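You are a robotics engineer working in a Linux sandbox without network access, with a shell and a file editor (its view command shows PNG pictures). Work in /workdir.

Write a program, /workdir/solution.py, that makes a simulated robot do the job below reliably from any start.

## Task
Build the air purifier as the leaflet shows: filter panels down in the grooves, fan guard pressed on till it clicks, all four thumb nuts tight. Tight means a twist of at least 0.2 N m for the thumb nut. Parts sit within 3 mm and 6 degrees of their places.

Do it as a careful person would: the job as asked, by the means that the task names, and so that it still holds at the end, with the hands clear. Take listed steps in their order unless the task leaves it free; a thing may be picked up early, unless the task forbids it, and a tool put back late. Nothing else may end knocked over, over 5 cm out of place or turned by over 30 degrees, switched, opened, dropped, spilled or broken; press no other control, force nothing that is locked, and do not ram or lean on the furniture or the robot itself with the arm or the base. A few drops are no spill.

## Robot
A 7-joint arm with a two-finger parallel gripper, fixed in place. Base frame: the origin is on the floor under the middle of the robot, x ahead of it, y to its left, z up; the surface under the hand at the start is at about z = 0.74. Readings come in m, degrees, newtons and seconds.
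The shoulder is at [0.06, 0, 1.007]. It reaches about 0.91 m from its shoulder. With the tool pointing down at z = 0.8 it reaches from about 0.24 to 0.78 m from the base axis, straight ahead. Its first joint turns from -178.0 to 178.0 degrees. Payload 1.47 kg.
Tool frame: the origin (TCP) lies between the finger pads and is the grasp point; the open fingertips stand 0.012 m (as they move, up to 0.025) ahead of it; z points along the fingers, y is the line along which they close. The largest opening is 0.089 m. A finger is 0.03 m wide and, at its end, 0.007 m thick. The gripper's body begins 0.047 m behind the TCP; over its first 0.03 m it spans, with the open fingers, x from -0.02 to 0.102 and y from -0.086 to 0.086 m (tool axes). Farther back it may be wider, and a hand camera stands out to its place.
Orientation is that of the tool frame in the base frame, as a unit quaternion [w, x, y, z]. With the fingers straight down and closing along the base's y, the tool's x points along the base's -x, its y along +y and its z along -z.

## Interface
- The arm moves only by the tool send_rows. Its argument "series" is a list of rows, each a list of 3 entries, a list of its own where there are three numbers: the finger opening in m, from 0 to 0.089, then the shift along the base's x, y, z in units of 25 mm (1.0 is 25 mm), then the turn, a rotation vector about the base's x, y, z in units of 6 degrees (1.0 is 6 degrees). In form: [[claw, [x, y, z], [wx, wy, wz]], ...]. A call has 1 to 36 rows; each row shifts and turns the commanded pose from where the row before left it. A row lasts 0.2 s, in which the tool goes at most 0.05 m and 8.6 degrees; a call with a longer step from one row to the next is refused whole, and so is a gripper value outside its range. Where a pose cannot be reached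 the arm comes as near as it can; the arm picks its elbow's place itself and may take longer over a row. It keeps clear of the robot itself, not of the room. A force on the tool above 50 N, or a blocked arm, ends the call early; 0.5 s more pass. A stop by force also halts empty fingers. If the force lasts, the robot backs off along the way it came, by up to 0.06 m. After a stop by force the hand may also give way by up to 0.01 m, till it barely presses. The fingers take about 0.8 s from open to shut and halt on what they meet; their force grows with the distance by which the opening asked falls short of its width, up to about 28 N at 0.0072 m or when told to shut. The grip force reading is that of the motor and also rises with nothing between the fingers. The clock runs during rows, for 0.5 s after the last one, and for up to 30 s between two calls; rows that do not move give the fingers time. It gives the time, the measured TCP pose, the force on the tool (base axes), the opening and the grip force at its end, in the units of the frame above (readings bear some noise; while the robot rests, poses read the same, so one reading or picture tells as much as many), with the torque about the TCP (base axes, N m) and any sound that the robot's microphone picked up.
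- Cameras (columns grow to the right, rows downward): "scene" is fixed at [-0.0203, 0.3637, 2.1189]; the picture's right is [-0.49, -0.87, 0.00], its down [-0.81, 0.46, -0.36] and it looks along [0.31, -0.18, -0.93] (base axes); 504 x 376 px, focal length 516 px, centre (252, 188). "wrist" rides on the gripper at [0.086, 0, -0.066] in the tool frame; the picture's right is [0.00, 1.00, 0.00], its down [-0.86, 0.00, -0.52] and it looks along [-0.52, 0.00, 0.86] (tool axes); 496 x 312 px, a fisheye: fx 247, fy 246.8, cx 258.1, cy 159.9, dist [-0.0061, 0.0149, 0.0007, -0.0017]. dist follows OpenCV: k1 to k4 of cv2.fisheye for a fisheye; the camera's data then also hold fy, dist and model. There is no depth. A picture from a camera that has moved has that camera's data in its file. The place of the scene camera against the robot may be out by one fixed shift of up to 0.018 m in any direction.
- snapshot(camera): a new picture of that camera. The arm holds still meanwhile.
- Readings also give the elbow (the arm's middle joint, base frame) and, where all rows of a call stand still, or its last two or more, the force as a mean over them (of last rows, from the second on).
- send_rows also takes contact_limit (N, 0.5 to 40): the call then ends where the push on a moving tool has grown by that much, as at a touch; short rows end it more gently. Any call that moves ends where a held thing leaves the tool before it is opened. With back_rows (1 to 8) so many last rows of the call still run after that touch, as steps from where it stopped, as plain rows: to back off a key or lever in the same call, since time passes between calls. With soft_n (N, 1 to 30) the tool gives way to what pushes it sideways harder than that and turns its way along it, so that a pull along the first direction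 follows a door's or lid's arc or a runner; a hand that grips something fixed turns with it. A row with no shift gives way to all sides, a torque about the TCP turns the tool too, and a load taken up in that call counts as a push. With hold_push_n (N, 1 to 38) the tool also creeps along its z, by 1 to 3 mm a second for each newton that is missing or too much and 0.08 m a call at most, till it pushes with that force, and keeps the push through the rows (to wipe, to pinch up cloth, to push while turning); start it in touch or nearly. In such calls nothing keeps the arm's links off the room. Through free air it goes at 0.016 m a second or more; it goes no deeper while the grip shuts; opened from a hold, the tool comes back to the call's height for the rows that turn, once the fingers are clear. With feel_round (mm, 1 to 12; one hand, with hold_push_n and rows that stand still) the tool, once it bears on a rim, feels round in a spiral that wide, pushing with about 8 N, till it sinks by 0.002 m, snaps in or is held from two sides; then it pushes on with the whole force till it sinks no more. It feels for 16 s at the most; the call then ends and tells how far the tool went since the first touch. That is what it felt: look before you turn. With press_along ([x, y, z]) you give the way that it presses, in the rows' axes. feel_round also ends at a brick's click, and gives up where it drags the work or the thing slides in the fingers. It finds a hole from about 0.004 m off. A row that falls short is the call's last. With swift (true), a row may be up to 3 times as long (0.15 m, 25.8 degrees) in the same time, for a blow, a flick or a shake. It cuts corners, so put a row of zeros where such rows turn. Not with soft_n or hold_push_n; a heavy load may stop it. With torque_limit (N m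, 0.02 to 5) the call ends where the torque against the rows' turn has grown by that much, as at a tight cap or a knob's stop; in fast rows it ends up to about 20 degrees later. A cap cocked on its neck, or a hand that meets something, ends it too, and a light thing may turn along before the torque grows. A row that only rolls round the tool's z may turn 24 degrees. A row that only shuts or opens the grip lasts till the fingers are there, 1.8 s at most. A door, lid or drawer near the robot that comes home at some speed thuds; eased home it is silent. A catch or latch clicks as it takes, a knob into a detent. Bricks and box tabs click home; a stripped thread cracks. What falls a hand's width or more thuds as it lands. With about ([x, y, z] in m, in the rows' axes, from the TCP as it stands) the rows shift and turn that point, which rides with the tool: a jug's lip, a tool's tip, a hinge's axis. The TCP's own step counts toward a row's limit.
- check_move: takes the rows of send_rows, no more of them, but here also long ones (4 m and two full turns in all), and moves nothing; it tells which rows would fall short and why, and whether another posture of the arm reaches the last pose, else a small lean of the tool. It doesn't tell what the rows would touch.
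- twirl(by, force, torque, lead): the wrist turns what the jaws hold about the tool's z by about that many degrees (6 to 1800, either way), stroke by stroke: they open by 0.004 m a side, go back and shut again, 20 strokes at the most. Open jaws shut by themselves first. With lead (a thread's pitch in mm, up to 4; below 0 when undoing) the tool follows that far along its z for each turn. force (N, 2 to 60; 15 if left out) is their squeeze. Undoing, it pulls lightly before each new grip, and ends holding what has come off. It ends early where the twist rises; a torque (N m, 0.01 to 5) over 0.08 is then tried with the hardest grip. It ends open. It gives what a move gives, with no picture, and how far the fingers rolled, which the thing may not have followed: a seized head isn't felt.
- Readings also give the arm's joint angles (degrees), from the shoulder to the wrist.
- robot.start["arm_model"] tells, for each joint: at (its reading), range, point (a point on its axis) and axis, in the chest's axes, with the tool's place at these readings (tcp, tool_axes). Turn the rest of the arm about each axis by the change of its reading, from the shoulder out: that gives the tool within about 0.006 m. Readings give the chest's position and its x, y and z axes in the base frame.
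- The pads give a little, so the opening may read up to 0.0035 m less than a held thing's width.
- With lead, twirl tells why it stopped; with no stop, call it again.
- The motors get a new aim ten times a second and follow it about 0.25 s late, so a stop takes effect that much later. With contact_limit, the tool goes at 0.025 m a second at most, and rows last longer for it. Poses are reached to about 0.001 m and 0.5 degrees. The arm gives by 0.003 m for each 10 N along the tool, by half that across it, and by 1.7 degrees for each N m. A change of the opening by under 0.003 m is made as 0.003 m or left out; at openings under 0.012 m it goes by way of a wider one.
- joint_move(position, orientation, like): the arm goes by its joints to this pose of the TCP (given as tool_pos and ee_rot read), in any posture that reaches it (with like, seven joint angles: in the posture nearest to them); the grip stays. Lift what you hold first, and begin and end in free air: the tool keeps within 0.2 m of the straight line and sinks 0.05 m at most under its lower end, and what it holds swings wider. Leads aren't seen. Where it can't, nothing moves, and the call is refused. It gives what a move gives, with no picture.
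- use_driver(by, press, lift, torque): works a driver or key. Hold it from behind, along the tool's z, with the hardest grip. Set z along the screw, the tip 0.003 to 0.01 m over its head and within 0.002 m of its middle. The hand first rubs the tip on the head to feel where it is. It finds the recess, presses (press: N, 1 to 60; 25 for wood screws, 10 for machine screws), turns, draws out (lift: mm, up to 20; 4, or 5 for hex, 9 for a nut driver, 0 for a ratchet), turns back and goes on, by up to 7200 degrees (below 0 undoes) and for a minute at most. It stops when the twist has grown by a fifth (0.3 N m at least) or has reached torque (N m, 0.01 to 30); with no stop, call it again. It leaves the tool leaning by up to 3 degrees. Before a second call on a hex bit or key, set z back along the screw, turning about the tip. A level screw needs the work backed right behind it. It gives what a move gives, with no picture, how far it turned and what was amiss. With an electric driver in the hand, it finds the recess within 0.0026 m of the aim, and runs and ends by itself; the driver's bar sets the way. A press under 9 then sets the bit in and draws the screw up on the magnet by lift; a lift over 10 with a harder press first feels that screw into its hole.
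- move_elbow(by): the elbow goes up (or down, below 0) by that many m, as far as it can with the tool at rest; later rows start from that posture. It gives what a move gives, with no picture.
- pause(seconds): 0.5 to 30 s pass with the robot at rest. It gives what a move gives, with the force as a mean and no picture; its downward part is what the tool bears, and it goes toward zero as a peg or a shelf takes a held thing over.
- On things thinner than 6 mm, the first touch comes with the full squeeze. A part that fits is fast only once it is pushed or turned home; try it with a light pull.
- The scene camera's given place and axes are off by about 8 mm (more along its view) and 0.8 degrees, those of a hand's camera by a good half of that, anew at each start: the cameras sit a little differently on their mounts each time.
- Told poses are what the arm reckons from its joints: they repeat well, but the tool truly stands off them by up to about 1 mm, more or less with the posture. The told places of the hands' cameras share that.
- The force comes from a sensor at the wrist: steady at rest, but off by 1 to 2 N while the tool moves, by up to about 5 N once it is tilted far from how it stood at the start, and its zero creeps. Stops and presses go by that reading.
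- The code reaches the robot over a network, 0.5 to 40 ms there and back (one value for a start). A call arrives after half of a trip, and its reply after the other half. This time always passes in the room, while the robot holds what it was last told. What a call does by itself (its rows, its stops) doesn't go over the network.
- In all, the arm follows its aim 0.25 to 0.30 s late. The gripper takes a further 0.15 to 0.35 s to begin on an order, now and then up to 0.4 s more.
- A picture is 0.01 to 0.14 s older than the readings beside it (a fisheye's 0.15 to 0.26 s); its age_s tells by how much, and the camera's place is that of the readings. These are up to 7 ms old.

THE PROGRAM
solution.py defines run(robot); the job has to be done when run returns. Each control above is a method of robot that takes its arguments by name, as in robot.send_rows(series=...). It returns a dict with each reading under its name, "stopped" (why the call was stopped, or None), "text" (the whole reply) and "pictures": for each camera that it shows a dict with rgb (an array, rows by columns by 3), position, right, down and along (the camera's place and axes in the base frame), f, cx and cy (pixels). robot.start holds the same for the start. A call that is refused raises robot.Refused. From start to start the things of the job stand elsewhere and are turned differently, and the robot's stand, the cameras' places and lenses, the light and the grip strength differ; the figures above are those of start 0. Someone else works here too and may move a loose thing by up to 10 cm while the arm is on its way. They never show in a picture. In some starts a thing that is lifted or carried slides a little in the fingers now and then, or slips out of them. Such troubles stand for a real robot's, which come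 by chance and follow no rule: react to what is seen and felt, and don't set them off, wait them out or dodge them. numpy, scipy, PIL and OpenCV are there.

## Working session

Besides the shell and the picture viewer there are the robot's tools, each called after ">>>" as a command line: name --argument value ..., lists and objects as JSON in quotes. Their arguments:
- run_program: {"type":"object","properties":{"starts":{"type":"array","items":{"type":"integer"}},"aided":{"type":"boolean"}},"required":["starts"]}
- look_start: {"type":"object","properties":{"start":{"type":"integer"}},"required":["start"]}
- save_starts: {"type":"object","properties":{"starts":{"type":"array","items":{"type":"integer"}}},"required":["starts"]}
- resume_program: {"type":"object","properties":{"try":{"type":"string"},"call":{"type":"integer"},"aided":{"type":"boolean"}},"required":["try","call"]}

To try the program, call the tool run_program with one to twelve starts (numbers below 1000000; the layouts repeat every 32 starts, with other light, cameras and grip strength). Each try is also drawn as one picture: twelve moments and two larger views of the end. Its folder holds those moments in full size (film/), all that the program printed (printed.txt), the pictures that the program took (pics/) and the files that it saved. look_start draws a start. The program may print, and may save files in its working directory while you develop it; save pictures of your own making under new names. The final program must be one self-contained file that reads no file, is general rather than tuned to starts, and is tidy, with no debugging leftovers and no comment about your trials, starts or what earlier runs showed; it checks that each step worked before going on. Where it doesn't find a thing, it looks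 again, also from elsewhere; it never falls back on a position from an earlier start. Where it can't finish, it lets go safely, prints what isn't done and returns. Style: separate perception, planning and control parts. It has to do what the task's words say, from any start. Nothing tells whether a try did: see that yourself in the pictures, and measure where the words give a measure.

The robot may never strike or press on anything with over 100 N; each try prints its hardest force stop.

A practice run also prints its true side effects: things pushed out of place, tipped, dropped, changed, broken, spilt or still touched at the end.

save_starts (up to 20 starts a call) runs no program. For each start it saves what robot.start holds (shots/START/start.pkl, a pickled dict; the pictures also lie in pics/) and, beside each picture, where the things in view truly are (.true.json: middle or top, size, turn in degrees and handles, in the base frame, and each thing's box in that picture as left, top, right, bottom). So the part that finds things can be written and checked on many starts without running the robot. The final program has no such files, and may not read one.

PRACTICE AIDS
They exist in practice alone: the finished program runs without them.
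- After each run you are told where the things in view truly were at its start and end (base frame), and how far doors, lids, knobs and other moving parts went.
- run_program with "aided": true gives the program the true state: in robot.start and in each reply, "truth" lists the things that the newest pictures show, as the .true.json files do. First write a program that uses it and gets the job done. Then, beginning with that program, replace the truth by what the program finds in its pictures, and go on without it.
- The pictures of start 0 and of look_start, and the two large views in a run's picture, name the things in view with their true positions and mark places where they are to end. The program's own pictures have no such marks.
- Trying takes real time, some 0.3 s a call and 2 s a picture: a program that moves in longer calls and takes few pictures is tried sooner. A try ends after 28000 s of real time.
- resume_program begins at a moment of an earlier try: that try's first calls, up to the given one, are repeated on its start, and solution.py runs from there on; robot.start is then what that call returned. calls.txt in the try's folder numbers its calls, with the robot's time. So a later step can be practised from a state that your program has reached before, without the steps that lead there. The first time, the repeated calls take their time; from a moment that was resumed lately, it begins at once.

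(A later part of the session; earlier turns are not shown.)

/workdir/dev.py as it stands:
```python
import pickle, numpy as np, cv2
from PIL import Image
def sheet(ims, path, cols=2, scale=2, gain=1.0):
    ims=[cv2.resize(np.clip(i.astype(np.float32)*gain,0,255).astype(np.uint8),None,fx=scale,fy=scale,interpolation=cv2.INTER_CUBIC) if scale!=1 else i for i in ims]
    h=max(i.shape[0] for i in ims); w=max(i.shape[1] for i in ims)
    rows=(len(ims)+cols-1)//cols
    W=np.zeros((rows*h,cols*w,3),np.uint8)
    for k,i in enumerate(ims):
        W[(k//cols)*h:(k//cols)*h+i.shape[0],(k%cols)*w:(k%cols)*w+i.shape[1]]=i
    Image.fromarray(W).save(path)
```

View /workdir/tmp/a.png

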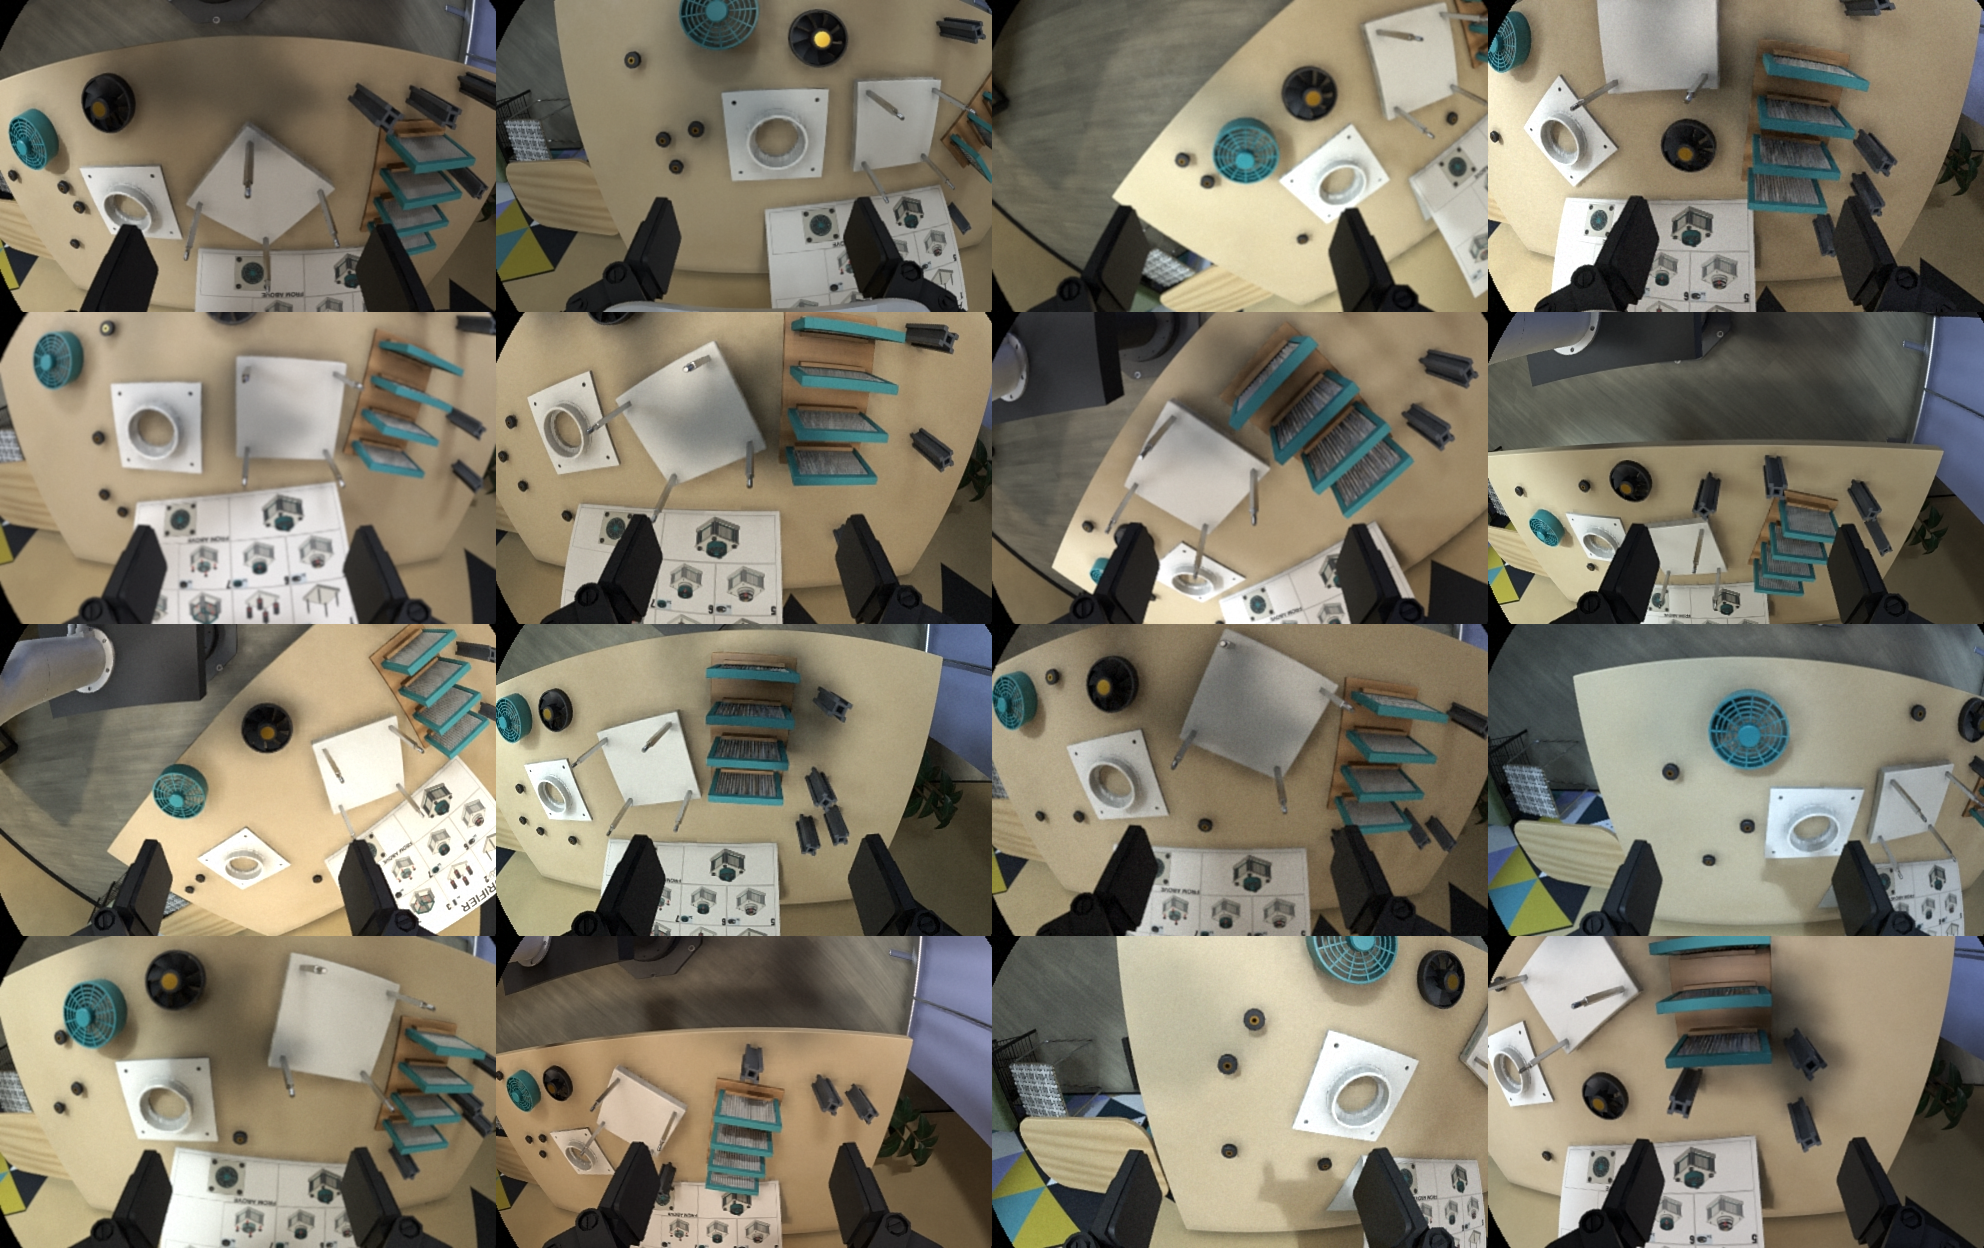

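```bash
cd /workdir; cat > src/10_geometry.py <<'EOF'
"""Assembles the air purifier: posts, filter panels, fan deck, fan, guard and thumb nuts."""
import cv2
import numpy as np
from scipy import ndimage
from scipy.spatial.transform import Rotation

MM = 0.001
EX, EY, EZ = np.eye(3)


# ======================================================================================
# Geometry
# ======================================================================================

def pose(position=(0, 0, 0), rotation=None):
    """A 4 x 4 pose from a position and a rotation matrix."""
    matrix = np.eye(4)
    matrix[:3, 3] = position
    if rotation is not None:
        matrix[:3, :3] = rotation
    return matrix


def turn(vector):
    return Rotation.from_rotvec(np.asarray(vector, float)).as_matrix()


def rotvec(rotation):
    return Rotation.from_matrix(rotation[:3, :3]).as_rotvec()


def upright(x, y, z, yaw=0.0):
    """The pose of a thing that stands upright, turned by yaw degrees."""
    return pose((x, y, z), turn(EZ * np.radians(yaw)))


def shifted(matrix, offset):
    return pose(matrix[:3, 3] + offset, matrix[:3, :3])


def inverse(matrix):
    return pose(-matrix[:3, :3].T @ matrix[:3, 3], matrix[:3, :3].T)


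def apply(matrix, points):
    return np.asarray(points, float) @ matrix[:3, :3].T + matrix[:3, 3]


def yaw_of(matrix):
    return np.degrees(np.arctan2(matrix[1, 0], matrix[0, 0]))


def tilt_of(matrix):
    return np.degrees(np.arccos(np.clip(matrix[2, 2], -1, 1)))


def azimuth(point):
    return np.degrees(np.arctan2(point[1], point[0]))


def heading(yaw):
    return np.array([np.cos(np.radians(yaw)), np.sin(np.radians(yaw)), 0.0])


def wrap(angle, period=360.0):
    return (angle + period / 2) % period - period / 2


def unit(vectors):
    return vectors / np.maximum(np.linalg.norm(vectors, axis=-1, keepdims=True), 1e-12)


def gap(a, b):
    """The level distance between two points."""
    return float(np.hypot(a[0] - b[0], a[1] - b[1]))

EOF
cat > src/20_shapes.py <<'EOF'

# ======================================================================================
# Models of the parts (mm; the origin is the middle of a part's foot)
# ======================================================================================

DARK, TEAL, WHITE, GOLD, STEEL = range(5)


class Shape:
    """Solids that hide what lies behind them, and edges that can be found in a picture.

    An edge sample holds its point, its tangent, the normal of the face that it borders,
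    the way out of that face, the face's look, and the depth of the side face beyond it
    (0: the edge counts only as an outline; infinite: it is painted on).
    """

    def __init__(self, look):
        self.look = look
        self.boxes, self.tubes, self.walls, self.samples = [], [], [], []

    def box(self, low, high):
        self.boxes.append((np.minimum(low, high) * MM, np.maximum(low, high) * MM))

    def tube(self, outer, z0, z1, inner=0.0, at=(0, 0), look=None, count=0):
        self.tubes.append(np.array([*at, inner, outer, z0, z1]) * MM)
        if count:
            self.walls.append((self.tubes[-1], self.look if look is None else look, count))

    def edge(self, start, end, face, out, count, look=None, side=0.0):
        start, end = np.array(start, float), np.array(end, float)
        for share in (np.arange(count) + 1.0) / (count + 1.0):
            self._sample(start + share * (end - start), unit(end - start), face, out, look, side)

    def rim(self, radius, z, count, face="top", at=(0, 0), look=None, side=0.0):
        """A circle that borders a top, a hole in a top, or the upper or lower end of a wall."""
        for angle in (np.arange(count) + 0.5) * 360.0 / count:
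            radial = heading(angle)
            normal, out = {"top": (EZ, radial), "hole": (EZ, -radial),
                           "foot": (radial, -EZ), "brim": (radial, EZ)}[face]
            self._sample(np.array([*at, z]) + radius * radial, np.cross(EZ, radial), normal, out, look, side)

    def block(self, low, high, step, look=None, axes=(0, 1, 2), solid=True):
        """A box with those of its edges that run along the given axes."""
        low, high = np.minimum(low, high).astype(float), np.maximum(low, high).astype(float)
        if solid:
            self.box(low, high)
        for along in axes:
            for face, out in (((along + 1) % 3, (along + 2) % 3), ((along + 2) % 3, (along + 1) % 3)):
                for up, over in ((1, 1), (1, -1), (-1, 1), (-1, -1)):
                    start = low.copy()
                    start[face] = (high if up > 0 else low)[face]
                    start[out] = (high if over > 0 else low)[out]
                    end = start.copy()
                    end[along] = high[along]
                    count = max(1, int(round((high - low)[along] / step)))
                    self.edge(start, end, up * np.eye(3)[face], over * np.eye(3)[out], count, look)

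    def plate(self, half, z0, z1, count):
        """A square plate with the outline of its top."""
        self.box((-half, -half, z0), (half, half, z1))
        for angle in range(0, 360, 90):
            out, along = heading(angle), heading(angle + 90)
            middle = half * out + z1 * EZ
            self.edge(middle - half * along, middle + half * along, EZ, out, count, side=z1 - z0)

    def _sample(self, point, tangent, face, out, look, side):
        self.samples.append([*(point * MM), *tangent, *face, *out, self.look if look is None else look, side * MM])

    def finish(self):
        self.samples = np.array(self.samples, float).reshape(-1, 14)
        self.low = np.array([b[0] for b in self.boxes]).reshape(-1, 3)
        self.high = np.array([b[1] for b in self.boxes]).reshape(-1, 3)
        self.tubes = np.array(self.tubes, float).reshape(-1, 6)
        x, y, _, r, z0, z1 = self.tubes.T
        corners = np.vstack([self.low, self.high, np.c_[x - r, y - r, z0], np.c_[x + r, y + r, z1]])
        self.extent = corners.min(0), corners.max(0)
        self.middle = (self.extent[0] + self.extent[1]) / 2
        self.radius = np.linalg.norm(self.extent[1] - self.middle)
        return self

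    def edges_from(self, eye):
        """All edge samples, with the outlines of round walls as seen from the eye."""
        rows = [self.samples]
        for (x, y, _, radius, z0, z1), look, count in self.walls:
            away = eye[:2] - (x, y)
            distance = np.hypot(*away)
            if distance < 1.2 * radius:
                continue
            for sign in (1, -1):
                out = heading(azimuth(away) + sign * np.degrees(np.arccos(radius / distance)))
                face = np.cross(out, EZ) * sign
                for z in z0 + (z1 - z0) * (np.arange(count) + 1.0) / (count + 1.0):
                    rows.append([[*(np.array([x, y, z]) + radius * out), *EZ, *face, *out, look, -1.0]])
        return np.vstack(rows)

    def first_hit(self, eye, rays):
        """How far along each ray, in lengths of that ray, the first solid lies."""
        rays = np.where(np.abs(rays) < 1e-9, 1e-9, rays)[:, None, :]
        a, b = (self.low - eye) / rays, (self.high - eye) / rays
        enter, leave = np.minimum(a, b).max(2), np.maximum(a, b).min(2)
        hits = [np.where((enter < leave) & (enter > 0), enter, np.inf)]
        if len(self.tubes):
            a, b = (self.tubes[:, 4] - eye[2]) / rays[..., 2], (self.tubes[:, 5] - eye[2]) / rays[..., 2]
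            offset = eye[:2] - self.tubes[:, :2]
            speed = (rays[..., :2] ** 2).sum(2)
            nearest = -(rays[..., :2] * offset).sum(2) / speed
            miss = (offset ** 2).sum(1) - nearest ** 2 * speed
            inner, outer = (np.sqrt(np.maximum(self.tubes[:, k] ** 2 - miss, 0) / speed) for k in (2, 3))
            enter = np.maximum(np.minimum(a, b), nearest - outer)
            leave = np.minimum(np.maximum(a, b), nearest + outer)
            enter = np.where(np.abs(enter - nearest) < inner, nearest + inner, enter)
            hits.append(np.where((enter < leave) & (enter > 0), enter, np.inf))
        return np.hstack(hits).min(1)


D = dict(base_half=84., base_z=18., rod_at=66., rod_half=4., rod_z=108., tip_r=3., tip_z=134.,
         post_half=14., post_rib=7., post_core=9., post_bore=5., post_z=90.,
         pan_x=56.5, pan_y=6., pan_z=89., pan_bar=10.,
         deck_half=84., deck_z=6., hole_r=3.75, hole_at=66., col_out=50., col_in=45., col_z=30., deck_bore=38.,
         fan_r=44., fan_z=18., hub_r=16., hub_z=33., gold_r=12.,
         guard_r=53.5, guard_z=38., knob_r=15., knob_z=52.,
         nut_r=13., nut_z0=4., nut_z=16., nut_boss=8., brass_r=5.5, nut_bore=3.)
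CORNERS = ((1, 1), (-1, 1), (-1, -1), (1, -1))


def base_shape():
    shape = Shape(WHITE)
    shape.plate(D['base_half'], 0, D['base_z'], 36)
    for corner in CORNERS:
        at = D['rod_at'] * np.array(corner)
        shape.block((*(at - D['rod_half']), D['base_z']), (*(at + D['rod_half']), D['rod_z']), 11, STEEL, axes=(2,))
        shape.tube(D['tip_r'], D['rod_z'], D['tip_z'], at=at, look=STEEL, count=5)
    return shape.finish()


def post_shape():
    shape = Shape(DARK)
    h, rib, core = D['post_half'], D['post_half'] - D['post_rib'], D['post_core']
    shape.block((-core, -core, 0), (core, core, D['post_z']), 6, axes=(0, 1))
    for x, y in CORNERS:
        shape.block((x * rib, y * rib, 0), (x * h, y * h, D['post_z']), 3.4, axes=(0, 1))
        shape.block((x * rib, y * rib, 0), (x * h, y * h, D['post_z']), 6, axes=(2,), solid=False)
    return shape.finish()


def panel_shape():
    shape = Shape(TEAL)
    x, y, z = D['pan_x'], D['pan_y'], D['pan_z']
    shape.block((-x, -y, 0), (x, y, z), 4.2)
    return shape.finish()


def deck_shape():
    shape = Shape(WHITE)
    shape.plate(D['deck_half'], 0, D['deck_z'], 36)
    shape.tube(D['col_out'], D['deck_z'], D['col_z'], inner=D['col_in'])
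    shape.rim(D['col_in'], D['col_z'], 48, "hole", look=STEEL, side=24)
    shape.rim(D['col_out'], D['col_z'], 48, "top", look=STEEL, side=24)
    for corner in CORNERS:
        shape.rim(D['hole_r'], D['deck_z'], 12, "hole", at=D['hole_at'] * np.array(corner), side=np.inf)
    return shape.finish()


def fan_shape():
    shape = Shape(DARK)
    shape.tube(D['fan_r'], 0, D['fan_z'], count=3)
    shape.tube(D['hub_r'], D['fan_z'], D['hub_z'])
    shape.rim(D['fan_r'], D['fan_z'], 60)
    shape.rim(D['fan_r'], 0, 60, "foot")
    shape.rim(D['gold_r'], D['hub_z'], 30, look=GOLD, side=np.inf)
    return shape.finish()


def guard_shape():
    shape = Shape(TEAL)
    shape.tube(D['guard_r'], 0, D['guard_z'], count=6)
    shape.tube(D['knob_r'], D['guard_z'], D['knob_z'])
    shape.rim(D['guard_r'], D['guard_z'], 72)
    shape.rim(D['guard_r'], 0, 72, "foot")
    shape.rim(D['knob_r'], D['knob_z'], 30, look=STEEL, side=14)
    return shape.finish()


def nut_shape():
    shape = Shape(DARK)
    shape.tube(D['nut_r'], D['nut_z0'], D['nut_z'], count=2)
    shape.tube(D['nut_boss'], 0, D['nut_z0'])
    shape.rim(D['nut_r'], D['nut_z'], 30)
    shape.rim(D['nut_r'], D['nut_z0'], 30, "foot")
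    shape.rim(D['brass_r'], D['nut_z'], 20, look=GOLD, side=np.inf)
    return shape.finish()


def fingertip_reach(opening):
    """How far the fingertips stand ahead of the TCP; the fingers swing on 55 mm links."""
    return np.sqrt(0.055 ** 2 - (opening / 2 - 0.009) ** 2) - 0.030


def hand_shape(opening):
    """The fingers, a little oversize, in the tool's frame."""
    shape = Shape(DARK)
    half, tip = opening / 2 / MM, fingertip_reach(opening) / MM
    for sign in (1, -1):
        shape.box((-17, sign * (half - 1), tip - 18), (17, sign * (half + 10), tip + 1))
        shape.box((-17, sign * (half - 1), tip - 40), (17, sign * (half + 14), tip - 18))
        shape.box((-20, sign * (half - 8), tip - 75), (20, sign * (half + 32), tip - 40))
    return shape.finish()


def all_shapes():
    return {"base": base_shape(), "post": post_shape(), "panel": panel_shape(), "deck": deck_shape(),
            "fan": fan_shape(), "guard": guard_shape(), "nut": nut_shape()}


SHAPES = all_shapes()


class Part:
    """A thing and its pose: in the base frame or, while it is held, in the tool's frame."""

    def __init__(self, kind, matrix, shape=None):
        self.kind, self.pose, self.shape = kind, matrix, shape or SHAPES[kind]
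        self.held = False
        self.fitted = False

    @property
    def position(self):
        return self.pose[:3, 3]

    def pose_in(self, view):
        return view.tool @ self.pose if self.held else self.pose

EOF
cat > src/30_vision.py <<'EOF'

# ======================================================================================
# Perception: pictures, and fitting the models' edges to them
# ======================================================================================

# What tells each look from its surroundings, as weights on log red, green and blue,
# and the least step in that value that counts as an edge.
LOOK_WEIGHTS = np.array([[-0.4, -0.35, -0.25], [-1.0, 0.5, 0.5], [-0.55, 0.0, 1.0], [1.0, 0.2, -0.7], [0, 0, 0]])
LOOK_STEP = np.array([0.20, 0.16, 0.05, 0.15, 0.07])


class Mount:
    """Where the wrist camera is said to sit on the tool, and how it truly sits off that."""

    def __init__(self, told):
        self.told = told
        self.error = np.eye(4)


class View:
    """A picture with its camera."""

    def __init__(self, picture, mount=None, opening=None):
        self.rgb = np.asarray(picture["rgb"], np.float32)
        self.log = np.log(self.rgb + 12.0)
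        self.size = np.array(self.rgb.shape[1::-1])
        self.focal = np.array([picture["f"], picture.get("fy", picture["f"])])
        self.centre = np.array([picture["cx"], picture["cy"]]) - PIXEL_SHIFT
        self.bend = picture["dist"] if picture.get("model") == "fisheye" else None
        self.told = camera_pose(picture)
        self.mount, self.hand = mount, None
        if mount is not None:
            self.tool = self.told @ inverse(mount.told)
            self.hand = Part("hand", self.tool, hand_shape(opening))

    @property
    def camera(self):
        return self.told if self.mount is None else self.told @ self.mount.error

    def pixels(self, local):
        """The pixels of points given in the camera's frame."""
        x, z = local[..., :2], local[..., 2:]
        if self.bend is None:
            return self.centre + self.focal * x / np.maximum(z, 1e-6)
        radius = np.maximum(np.linalg.norm(x, axis=-1, keepdims=True), 1e-12)
        angle = np.minimum(np.arctan2(radius, z), 1.4)
        square, (k1, k2, k3, k4) = angle ** 2, self.bend
        angle = angle * (1 + square * (k1 + square * (k2 + square * (k3 + square * k4))))
        return self.centre + self.focal * x / radius * angle

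    def project(self, points):
        return self.pixels(apply(inverse(self.camera), points))

    def shows(self, pixels, margin=0.0):
        inside = ((pixels >= margin) & (pixels <= self.size - 1 - margin)).all(-1)
        if self.bend is not None:
            inside &= np.linalg.norm((pixels - self.centre) / self.focal, axis=-1) < 1.02 - margin / self.focal[0]
        return inside

    def read(self, image, pixels):
        """The image's values at a two-dimensional array of pixels."""
        return cv2.remap(image, pixels.astype(np.float32), None, cv2.INTER_LINEAR, borderMode=cv2.BORDER_REPLICATE)

    def first_hit(self, part, points):
        """Where the part lies on the lines of sight through the points; 1 is at the point."""
        into = inverse(part.pose_in(self))
        eye = apply(into, self.camera[:3, 3])
        rays = apply(into, points) - eye
        hits = np.full(len(points), np.inf)
        near = np.linalg.norm(np.cross(unit(rays), part.shape.middle - eye), axis=1) < part.shape.radius
        if near.any():
            hits[near] = part.shape.first_hit(eye, rays[near])
        return hits


PIXEL_SHIFT = 0.0


def camera_pose(picture):
    axes = np.column_stack([picture["right"], picture["down"], picture["along"]])
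    return pose(picture["position"], Rotation.from_matrix(axes).as_matrix())


def visible_edges(view, part, others, margin=4.0):
    """The part's edge samples that the view should show: points, pixels, outward normals, looks."""
    place, eye = part.pose_in(view), view.camera[:3, 3]
    rows = part.shape.edges_from(apply(inverse(place), eye))
    index = np.arange(len(rows))
    points = apply(place, rows[:, :3])
    tangent, face, out = (rows[:, k:k + 3] @ place[:3, :3].T for k in (3, 6, 9))
    look, side = rows[:, 12].astype(int), rows[:, 13]
    sight, distance = unit(eye - points), np.linalg.norm(eye - points, axis=1)
    pixel_size = distance / view.focal[0]
    crease = (side >= 0) & ((out * sight).sum(1) > 0)
    across = unit(np.cross(tangent, sight))
    across *= np.sign((across * out).sum(1) + 1e-12)[:, None]
    side_width = np.minimum(side, 1.0) * np.abs((across * face).sum(1)) / pixel_size
    pixels = view.project(points)
    keep = ((face * sight).sum(1) > 0) & (~crease | (side_width > 2.5)) & view.shows(pixels, margin)
    keep &= np.linalg.norm(np.cross(tangent, sight), axis=1) > 0.25
    index, points, tangent, face, across, look, side, pixels, pixel_size = (
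        a[keep] for a in (index, points, tangent, face, across, look, side, pixels, pixel_size))
    beyond, within = (points + across * pixel_size[:, None] * k for k in (2.5, -2.0))
    keep = view.first_hit(part, points + face * 0.2 * MM) > 0.999
    keep &= (side > 0) | np.isinf(view.first_hit(part, beyond)) | (look == STEEL)
    for other in [*others, view.hand]:
        if other is not None and other is not part:
            hit = view.first_hit(other, beyond)
            keep &= (view.first_hit(other, within) > 0.99) & (hit > 0.99)
            if other.shape.look != WHITE:
                keep &= np.isinf(hit) | (look != other.shape.look)
    index, points, tangent, across, look, pixels = (a[keep] for a in (index, points, tangent, across, look, pixels))
    along = unit(view.project(points + 0.1 * MM * tangent) - pixels)
    normals = np.column_stack([along[:, 1], -along[:, 0]])
    normals *= np.sign((normals * (view.project(points + 0.1 * MM * across) - pixels)).sum(1))[:, None]
    return points, pixels, normals, look, index


def find_edges(view, pixels, normals, look, reach):
    """Searches across each sample for an edge of its look: the offsets in pixels, and which were found."""
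    offsets = np.arange(-2 * (reach + 4), 2 * (reach + 4) + 1) * 0.5
    along = np.column_stack([-normals[:, 1], normals[:, 0]])
    line = pixels[:, None] + offsets[None, :, None] * normals[:, None]
    colour = sum(view.read(view.rgb, line + k * along[:, None]) for k in (-1.0, 0.0, 1.0)) / 3
    step = -ndimage.gaussian_filter1d(np.log(colour + 12.0), 2.0, axis=1, order=1) * 6.0
    strength = np.where((look == STEEL)[:, None], np.linalg.norm(step, axis=2) / 1.7,
                        np.einsum("nsc,nc->ns", step, LOOK_WEIGHTS[look])) / LOOK_STEP[look][:, None]
    peak = (strength >= np.roll(strength, 1, 1)) & (strength >= np.roll(strength, -1, 1))
    peak &= (np.abs(offsets) <= reach + 0.5) & (strength > 1)
    merit = np.where(peak, np.sqrt(np.abs(strength)) * np.exp(-0.5 * (offsets / reach) ** 2), 0)
    best, rows = np.clip(merit.argmax(1), 6, len(offsets) - 7), np.arange(len(pixels))
    contrast = unit(colour[rows, best - 4] - colour[rows, best + 4])
    slope = -ndimage.gaussian_filter1d(np.einsum("nsc,nc->ns", colour, contrast), 1.6, axis=1, order=1)
    window = best[:, None] + np.arange(-3, 4)
    best = window[rows, slope[rows[:, None], window].argmax(1)]
    before, top, after = (slope[rows, best + k] for k in (-1, 0, 1))
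    fraction = np.clip(0.5 * (before - after) / np.minimum(before - 2 * top + after, -1e-6), -1, 1)
    return offsets[best] + 0.5 * fraction, merit.max(1) > 0

EOF
cat > build.py <<'EOF'
import sys,glob
src=''.join(open(f).read() for f in sorted(glob.glob('/workdir/src/*.py')) if not (len(sys.argv)>1 and f.endswith('99_run.py')))
for f in sys.argv[1:]: src+='\n\n'+open(f).read()
open('/workdir/solution.py','w').write(src.rstrip()+'\n')
EOF
cat >> dev.py <<'EOF'

import glob, sys
def load():
    import types
    m=types.ModuleType('S'); sys.modules['S']=m
    for f in sorted(glob.glob('/workdir/src/*.py')):
        exec(compile(open(f).read(),f,'exec'),m.__dict__)
    return m
KIND={'purifier base':'base','corner post':'post','filter panel':'panel','fan deck':'deck','fan unit':'fan','fan guard':'guard','thumb nut':'nut'}
def truth_parts(S,truth):
    return [S.Part(KIND[t['name']],S.upright(t['centre'][0],t['centre'][1],t['foot_top_z'][0],t['yaw'])) for t in truth if t['name'] in KIND]
def overlay(S,view,parts,others=None,scale=3,reach=3,gain=1.0,crop=None):
    im=cv2.resize(np.clip(view.rgb*gain,0,255).astype(np.uint8),None,fx=scale,fy=scale,interpolation=cv2.INTER_CUBIC)
    for p in parts:
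        e=S.visible_edges(view,p,parts if others is None else others); pts,px,n,look=e[:4]
        if not len(px): continue
        off,ok=S.find_edges(view,px,n,look,reach)
        for q,o,k in zip(px,off,ok):
            c=(0,255,0) if k and abs(o)<0.8 else ((255,160,0) if k else (255,0,0))
            cv2.circle(im,tuple(int(v) for v in np.round(((q+0.5)*scale-0.5)*8)),10,c,-1,cv2.LINE_AA,3)
    if crop is not None:
        im=im[crop[1]*scale:crop[3]*scale,crop[0]*scale:crop[2]*scale]
    return im
EOF
cat > measure.py <<'EOF'
from dev import *
S=load()
from scipy.spatial.transform import Rotation
L=pickle.load(open('runs/003_start9/log.pkl','rb'))
Ms=[]
for r in L:
    q=r['pose']['ee_rot']; T=S.pose(r['pose']['tool_pos'],Rotation.from_quat([*q[1:],q[0]]).as_matrix())
    M=S.inverse(T)@S.camera_pose(r['pictures']['wrist']); Ms.append([*M[:3,3],*np.degrees(S.rotvec(M))])
Ms=np.array(Ms); print(np.median(Ms,0).round(4),Ms.std(0).round(4)); M=S.pose(np.median(Ms,0)[:3],S.turn(np.radians(np.median(Ms,0)[3:]))); print(M.round(4))
for i in (0,30,31): print([(t['name'],t['centre']) for t in L[i]['truth'] if 'guard' in t['name']])
EOF
python3 measure.py
```

```text
[ 8.65000e-02 -1.00000e-04 -6.66000e-02 -2.44378e+01 -2.43687e+01
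  8.76186e+01] [0.0002 0.0001 0.0001 0.0532 0.0559 0.0436]
[[-5.000e-04 -8.559e-01 -5.171e-01  8.650e-02]
 [ 1.000e+00 -9.000e-04  5.000e-04 -1.000e-04]
 [-9.000e-04 -5.171e-01  8.559e-01 -6.660e-02]
 [ 0.000e+00  0.000e+00  0.000e+00  1.000e+00]]
[('fan guard', [0.347, -0.27, 0.766])]
[('fan guard', [0.347, -0.27, 0.766])]
[('fan guard', [0.347, -0.27, 0.766])]
```

```bash
cd /workdir; cat > src/35_fit.py <<'EOF'

# How far a pose may be from its guess, along and about the axes of its frame (m, radians).
ON_TABLE = np.array([0.05, 0.05, 1e-5, 1e-5, 1e-5, 0.5])
MOUNT_SPREAD = np.array([0.005, 0.005, 0.005, 0.01, 0.01, 0.01])
PIXEL_NOISE = 0.6


class Sighting:
    """The edges found for one part in one view, each a line on which a model point should lie."""

    def __init__(self, view, part, others, reach):
        self.view, self.part = view, part
        points, pixels, normals, look, index = visible_edges(view, part, others, margin=4.0)
        self.expected = len(points)
        offsets, found = find_edges(view, pixels, normals, look, reach) if len(points) else (np.zeros(0), np.zeros(0, bool))
        self.points = apply(inverse(part.pose_in(view)), points[found])
        self.normals, self.look, self.index = normals[found], look[found], index[found]
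        self.targets = pixels[found] + offsets[found, None] * self.normals

    def errors(self):
        pixels = self.view.project(apply(self.part.pose_in(self.view), self.points))
        return ((pixels - self.targets) * self.normals).sum(1)

    def linearised(self):
        """The errors in pixels and their slopes by the part's pose and by the camera's mount."""
        view, part = self.view, self.part
        into = inverse(view.camera) @ (view.tool if part.held else np.eye(4))
        points = apply(part.pose, self.points)
        local = apply(into, points)
        pixels = view.pixels(local)
        slope = np.column_stack([((view.pixels(local + 1e-6 * axis) - pixels) * self.normals).sum(1) * 1e6
                                 for axis in np.eye(3)])
        outer = slope @ into[:3, :3]
        by_pose = np.hstack([outer, np.cross(points - pivot_of(part), outer)])
        return ((pixels - self.targets) * self.normals).sum(1), by_pose, -np.hstack([slope, np.cross(local, slope)])


def pivot_of(part):
    """What a part is turned about in a fit: the grasp point if it is held, else its foot."""
    return np.zeros(3) if part.held else part.position


def nudge(part, change):
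    pivot, rotation = pivot_of(part), turn(change[3:])
    part.pose = pose(pivot + change[:3] + rotation @ (part.position - pivot), rotation @ part.pose[:3, :3])


def robust_weights(errors, scale):
    return np.maximum(1 - (errors / scale) ** 2, 0) ** 2 / PIXEL_NOISE ** 2


def fit(parts, views, others=(), reaches=(6, 4, 2, 2), spread=ON_TABLE, mount=None):
    """Moves the parts, and the camera's mount if given, till the models lie on the pictures' edges."""
    scene = [*parts, *(other for other in others if other not in parts)]
    count = 6 * len(parts)
    stiffness = np.r_[np.broadcast_to(spread, (len(parts), 6)).ravel(), MOUNT_SPREAD if mount else np.full(6, 1e-7)] ** -2.0
    moved = np.zeros(count + 6)
    for reach in reaches:
        sightings = [(k, Sighting(view, part, scene, reach)) for k, part in enumerate(parts) for view in views]
        for scale in (1.5 * reach, reach, max(0.7 * reach, 1.2)):
            normal, gradient = np.diag(stiffness), stiffness * moved
            for k, sighting in sightings:
                if len(sighting.points):
                    errors, by_pose, by_mount = sighting.linearised()
                    slopes, columns = np.hstack([by_pose, by_mount]), np.r_[6 * k:6 * k + 6, count:count + 6]
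                    weighted = slopes * robust_weights(errors, scale)[:, None]
                    normal[np.ix_(columns, columns)] += weighted.T @ slopes
                    gradient[columns] += weighted.T @ errors
            change = -np.linalg.solve(normal, gradient)
            moved += change
            for k, part in enumerate(parts):
                nudge(part, change[6 * k:6 * k + 6])
            if mount:
                mount.error = mount.error @ pose(change[count:count + 3], turn(change[count + 3:]))
    return [agreement([s for j, s in sightings if j == k]) for k in range(len(parts))]


def agreement(sightings, least=12):
    """The share of the expected edges that lie where the model has them."""
    agreeing = sum(int((np.abs(s.errors()) < 1.2).sum()) for s in sightings)
    return agreeing / max(sum(s.expected for s in sightings), least)

EOF
cat > measure.py <<'EOF'
from dev import *
import time
S=load()
L=pickle.load(open('runs/003_start9/log.pkl','rb'))
a=np.arcsin(0.5171)
mount=S.Mount(S.pose([0.0865,0,-0.0666],np.column_stack([[0,1,0],[-np.cos(a),0,-np.sin(a)],[-np.sin(a),0,np.cos(a)]])))
views=[S.View(r['pictures']['wrist'],mount,0.089) for r in L[:33]]
truth=pickle.load(open('shots/9/start.pkl','rb'))
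import json
parts=truth_parts(S,json.load(open('shots/9/pics/000_scene.true.json'))['things'])
t=time.time()
print(S.fit(parts,views[0:1]+views[4:33:3],reaches=(12,8,5,3),mount=mount,spread=np.array([1e-3,1e-3,1e-5,1e-5,1e-5,0.01])),time.time()-t)
print(np.round(S.fit(parts,views,reaches=(3,3),mount=mount),2),time.time()-t)
print(mount.error[:3,3]*1000,np.degrees(S.rotvec(mount.error)))
for p in parts: print(p.kind,(p.position*1000).round(1),round(S.yaw_of(p.pose),1))
pickle.dump((mount.error,[(p.kind,p.pose) for p in parts]),open('tmp/m.pkl','wb'))
sheet([overlay(S,views[i],parts,scale=2) for i in (4,14,21,30)],'tmp/a.png',2,1)
EOF
python3 measure.py
```

```text
[0.5950738916256157, 0.9626865671641791, 0.9146757679180887, 0.8974358974358975, 0.8888888888888888, 0.6867924528301886, 0.7245370370370371, 0.9110576923076923, 0.8983451536643026, 0.7545180722891566, 0.8869565217391304, 0.7772511848341233, 0.6944444444444444, 0.7473118279569892, 0.6509433962264151, 0.8737373737373737] 2.3938558101654053
[0.52 0.91 0.87 0.91 0.9  0.71 0.72 0.82 0.86 0.76 0.86 0.66 0.72 0.74
 0.7  0.81] 5.511981964111328
[-0.58946799  0.33547947  8.49649668] [ 0.09692564 -0.19853819  0.13028434]
base [478.3  76.4 740. ] 8.4
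post [365.1 382.5 740. ] 160.8
post [619.6 372.8 740. ] 163.6
post [512.9 382.1 740. ] 60.6
post [596.7 426.4 740. ] 6.4
panel [322.5 268.6 750. ] -93.8
panel [382.2 264.4 750. ] -93.7
panel [441.9 260.5 750. ] -93.8
panel [501.5 256.3 750. ] -94.1
deck [ 551.3 -216.   740.1] -87.8
fan [ 353.7 -126.8  740. ] 50.9
guard [ 346.6 -269.5  740. ] -111.1
nut [ 688.2 -371.4  740. ] 134.1
nut [ 537.7 -368.5  740. ] 30.2
nut [ 653. -440.  740.] 20.3
nut [ 707.2 -237.3  740. ] -100.8
```

View /workdir/tmp/a.png

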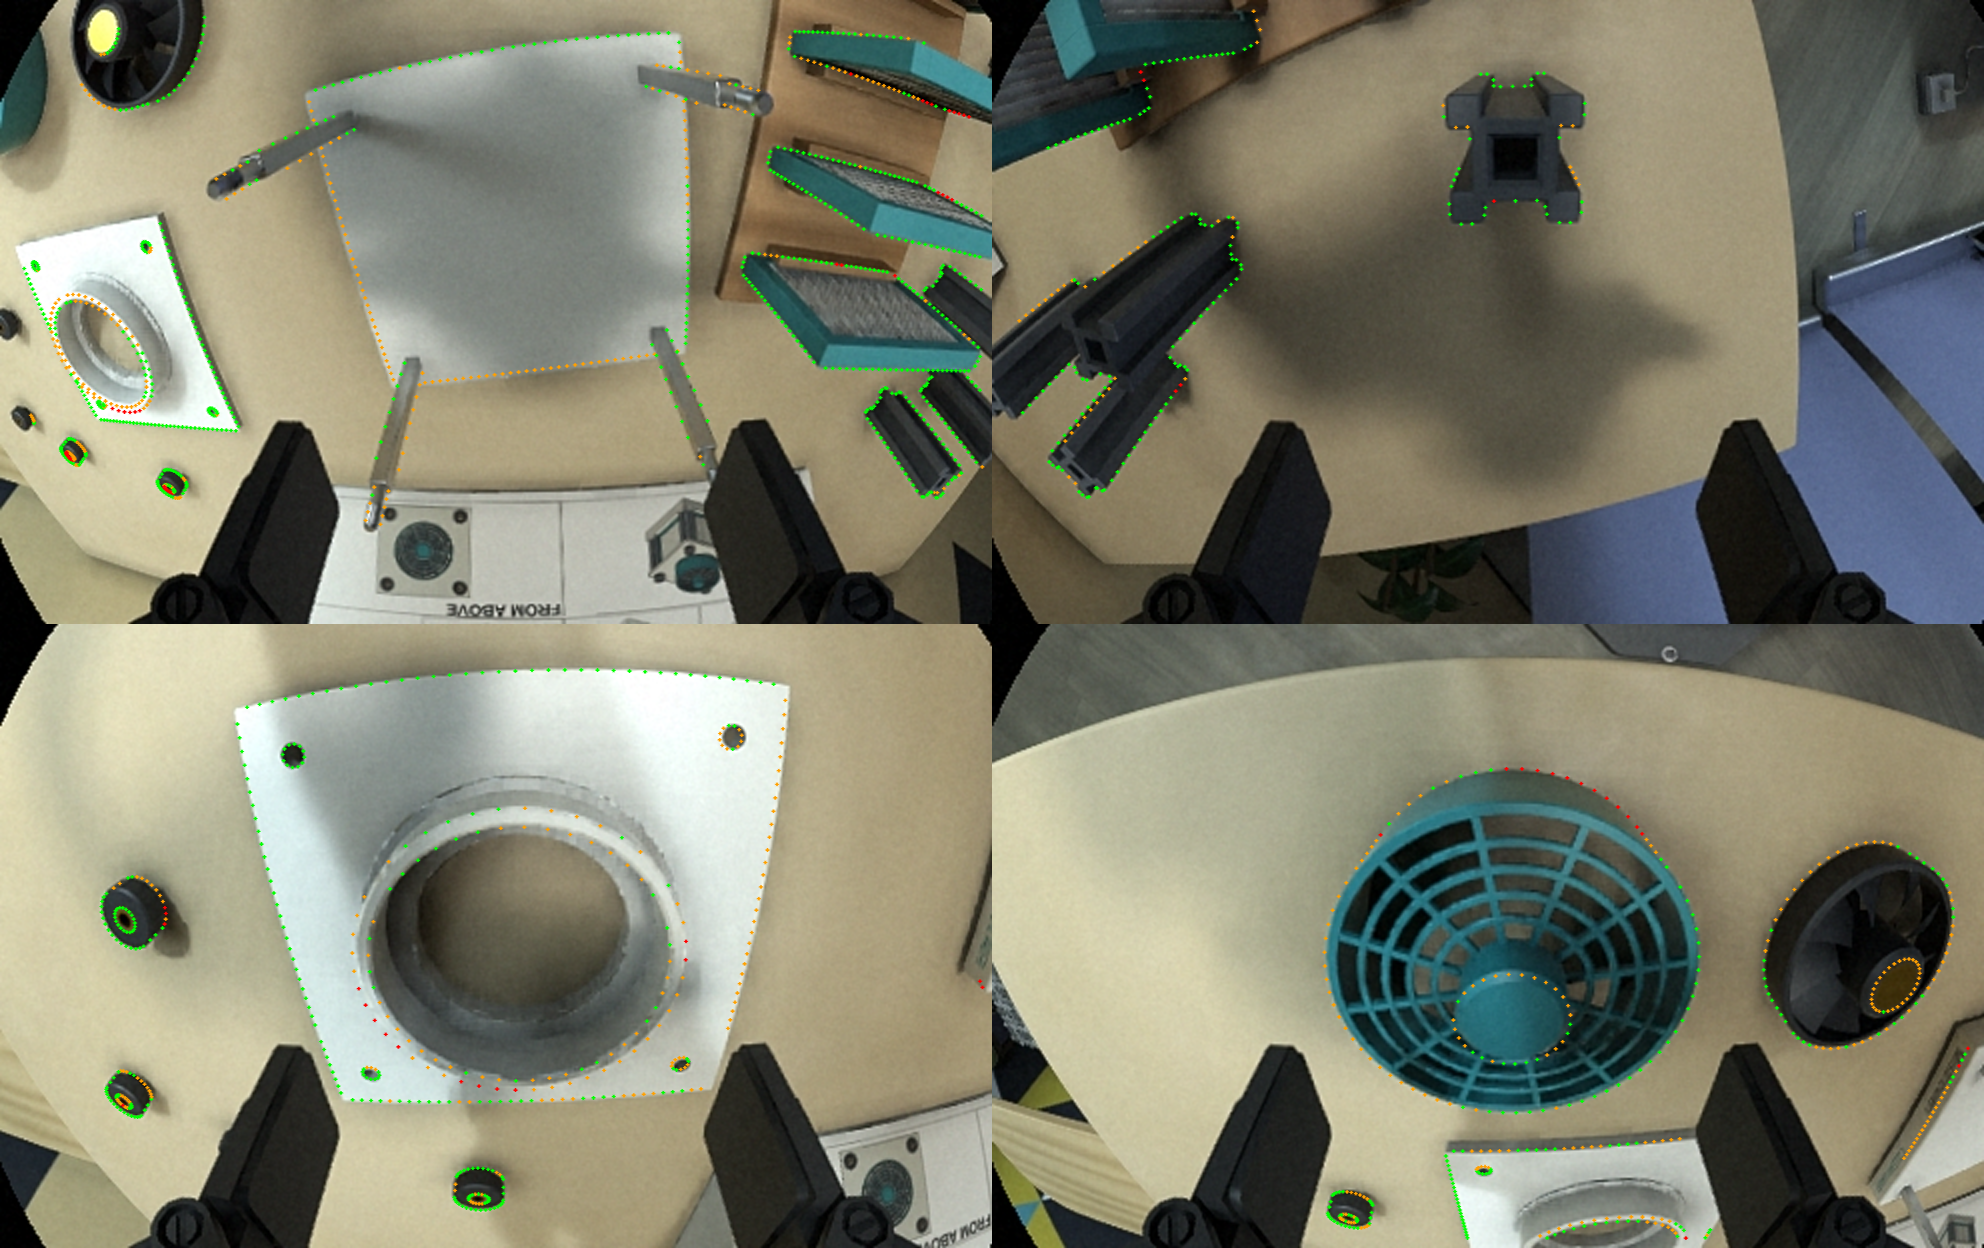

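```bash
cd /workdir; cat > dims.py <<'EOF'
from dev import *
import json
def fit_dims(S,parts,views,mount,keys,reaches=(4,3,3,2,2),priors={},spread=None,vs=(0.0005,0.0012)):
    D=S.D; nP=len(parts); nV=len(views); nK=len(keys)
    N=6*nP+6+6*nV+nK
    stiff=np.r_[np.tile(S.ON_TABLE if spread is None else spread,nP),S.MOUNT_SPREAD,np.tile([vs[0]]*3+[vs[1]]*3,nV),[priors.get(k,5.) for k in keys]]**-2.
    moved=np.zeros(N)
    for reach in reaches:
        base=S.all_shapes()
        for p in parts: p.shape=base[p.kind]
        alt={}
        for k in keys:
            D[k]+=1e-3; alt[k]=S.all_shapes(); D[k]-=1e-3
        H=np.diag(stiff); g=stiff*moved; res={}
        for j,v in enumerate(views):
            for i,p in enumerate(parts):
                s=S.Sighting(v,p,parts,reach)
                if not len(s.points): continue
                e,bp,bm=s.linearised()
                eye=S.apply(S.inverse(p.pose),v.camera[:3,3]); r0=p.shape.edges_from(eye)[s.index,:3]
                bk=np.zeros((len(e),nK))
                for a,k in enumerate(keys):
                    r1=alt[k][p.kind].edges_from(eye)
                    d=(r1[s.index,:3]-r0)/1e-3
                    bk[:,a]=((d@p.pose[:3,:3].T)*bp[:,:3]).sum(1)
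                J=np.hstack([bp,bm,bm,bk]); c=np.r_[6*i:6*i+6,6*nP:6*nP+6,6*nP+6+6*j:6*nP+12+6*j,N-nK:N]
                W=J*S.robust_weights(e,max(reach,1.5))[:,None]
                H[np.ix_(c,c)]+=W.T@J; g[c]+=W.T@e
                res.setdefault(p.kind,[]).extend(e)
        ch=-np.linalg.solve(H,g); moved+=ch
        for i,p in enumerate(parts): S.nudge(p,ch[6*i:6*i+6])
        m=ch[6*nP:6*nP+6]; mount.error=mount.error@S.pose(m[:3],S.turn(m[3:]))
        for j,v in enumerate(views):
            m=ch[6*nP+6+6*j:6*nP+12+6*j]; v.told=v.told@S.pose(m[:3],S.turn(m[3:]))
        for a,k in enumerate(keys): D[k]+=ch[N-nK+a]
    base=S.all_shapes()
    for p in parts: p.shape=base[p.kind]
    sd=np.sqrt(np.diag(np.linalg.inv(H)))[N-nK:]
    print(' '.join('%s=%.2f(%.2f)'%(k,D[k],s) for k,s in zip(keys,sd)))
    print({k:round(float(np.median(np.abs(v))),3) for k,v in res.items()})
    print('mount',(mount.error[:3,3]*1000).round(2),np.degrees(S.rotvec(mount.error)).round(3))
    pv=moved[6*nP+6:N-nK].reshape(-1,6); print('view sd',(pv[:,:3].std(0)*1000).round(2),np.degrees(pv[:,3:].std(0)).round(3))
if __name__=='__main__':
    S=load(); S.PIXEL_SHIFT=float(sys.argv[1])
    L=pickle.load(open('runs/003_start9/log.pkl','rb'))
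    a=np.arcsin(0.5171)
    mount=S.Mount(S.pose([0.0865,0,-0.0666],np.column_stack([[0,1,0],[-np.cos(a),0,-np.sin(a)],[-np.sin(a),0,np.cos(a)]])))
    views=[S.View(r['pictures']['wrist'],mount,0.089) for r in L[:33]]
    mount.error,ps=pickle.load(open('tmp/m.pkl','rb')); parts=[S.Part(k,p) for k,p in ps]
    keys='base_half base_z rod_at rod_half tip_r post_half post_rib post_core post_z pan_x pan_y pan_z deck_half deck_z hole_r hole_at col_out col_in col_z fan_r fan_z hub_z gold_r guard_r guard_z knob_r knob_z nut_r nut_z0 nut_z brass_r'.split()
    fit_dims(S,parts,views,mount,keys,reaches=(4,4,3,3,2,2,2))
    pickle.dump((mount.error,[(p.kind,p.pose) for p in parts],S.D,[v.told for v in views]),open('tmp/m2.pkl','wb'))
    sheet([overlay(S,views[i],parts,scale=2) for i in (7,14,21,30)],'tmp/a.png',2,1)
EOF
python3 dims.py 0.5; python3 dims.py 0
```

```text
base_half=83.56(0.04) base_z=22.98(0.08) rod_at=65.91(0.05) rod_half=3.73(0.02) tip_r=2.93(0.03) post_half=13.73(0.02) post_rib=7.00(0.05) post_core=9.28(0.06) post_z=89.27(0.09) pan_x=55.91(0.04) pan_y=5.75(0.01) pan_z=88.36(0.08) deck_half=83.91(0.05) deck_z=7.06(0.09) hole_r=3.60(0.03) hole_at=65.97(0.05) col_out=49.48(0.04) col_in=44.64(0.04) col_z=28.26(0.10) fan_r=43.79(0.05) fan_z=16.37(0.11) hub_z=32.70(0.09) gold_r=11.05(0.03) guard_r=53.28(0.06) guard_z=36.84(0.13) knob_r=15.01(0.04) knob_z=49.76(0.12) nut_r=12.96(0.04) nut_z0=3.76(0.16) nut_z=14.85(0.14) brass_r=5.54(0.05)
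{'base': 0.163, 'post': 0.151, 'panel': 0.16, 'deck': 0.122, 'fan': 0.121, 'guard': 0.203, 'nut': 0.288}
mount [-0.65  0.01  8.51] [ 0.16  -0.289  0.112]
view sd [0.27 0.21 0.31] [0.054 0.044 0.039]
base_half=83.57(0.04) base_z=22.98(0.08) rod_at=65.90(0.05) rod_half=3.73(0.02) tip_r=2.93(0.03) post_half=13.74(0.02) post_rib=7.01(0.05) post_core=9.31(0.06) post_z=89.26(0.09) pan_x=55.93(0.04) pan_y=5.75(0.01) pan_z=88.38(0.08) deck_half=83.88(0.05) deck_z=7.06(0.09) hole_r=3.60(0.03) hole_at=65.95(0.05) col_out=49.46(0.04) col_in=44.63(0.04) col_z=28.27(0.10) fan_r=43.75(0.05) fan_z=16.42(0.11) hub_z=32.73(0.09) gold_r=11.04(0.03) guard_r=53.25(0.06) guard_z=36.79(0.13) knob_r=15.02(0.04) knob_z=49.73(0.12) nut_r=12.95(0.04) nut_z0=3.72(0.16) nut_z=14.80(0.14) brass_r=5.53(0.05)
{'base': 0.162, 'post': 0.15, 'panel': 0.159, 'deck': 0.122, 'fan': 0.121, 'guard': 0.211, 'nut': 0.29}
mount [-0.61  0.08  8.5 ] [ 0.053 -0.182  0.114]
view sd [0.28 0.21 0.34] [0.053 0.044 0.04 ]
```

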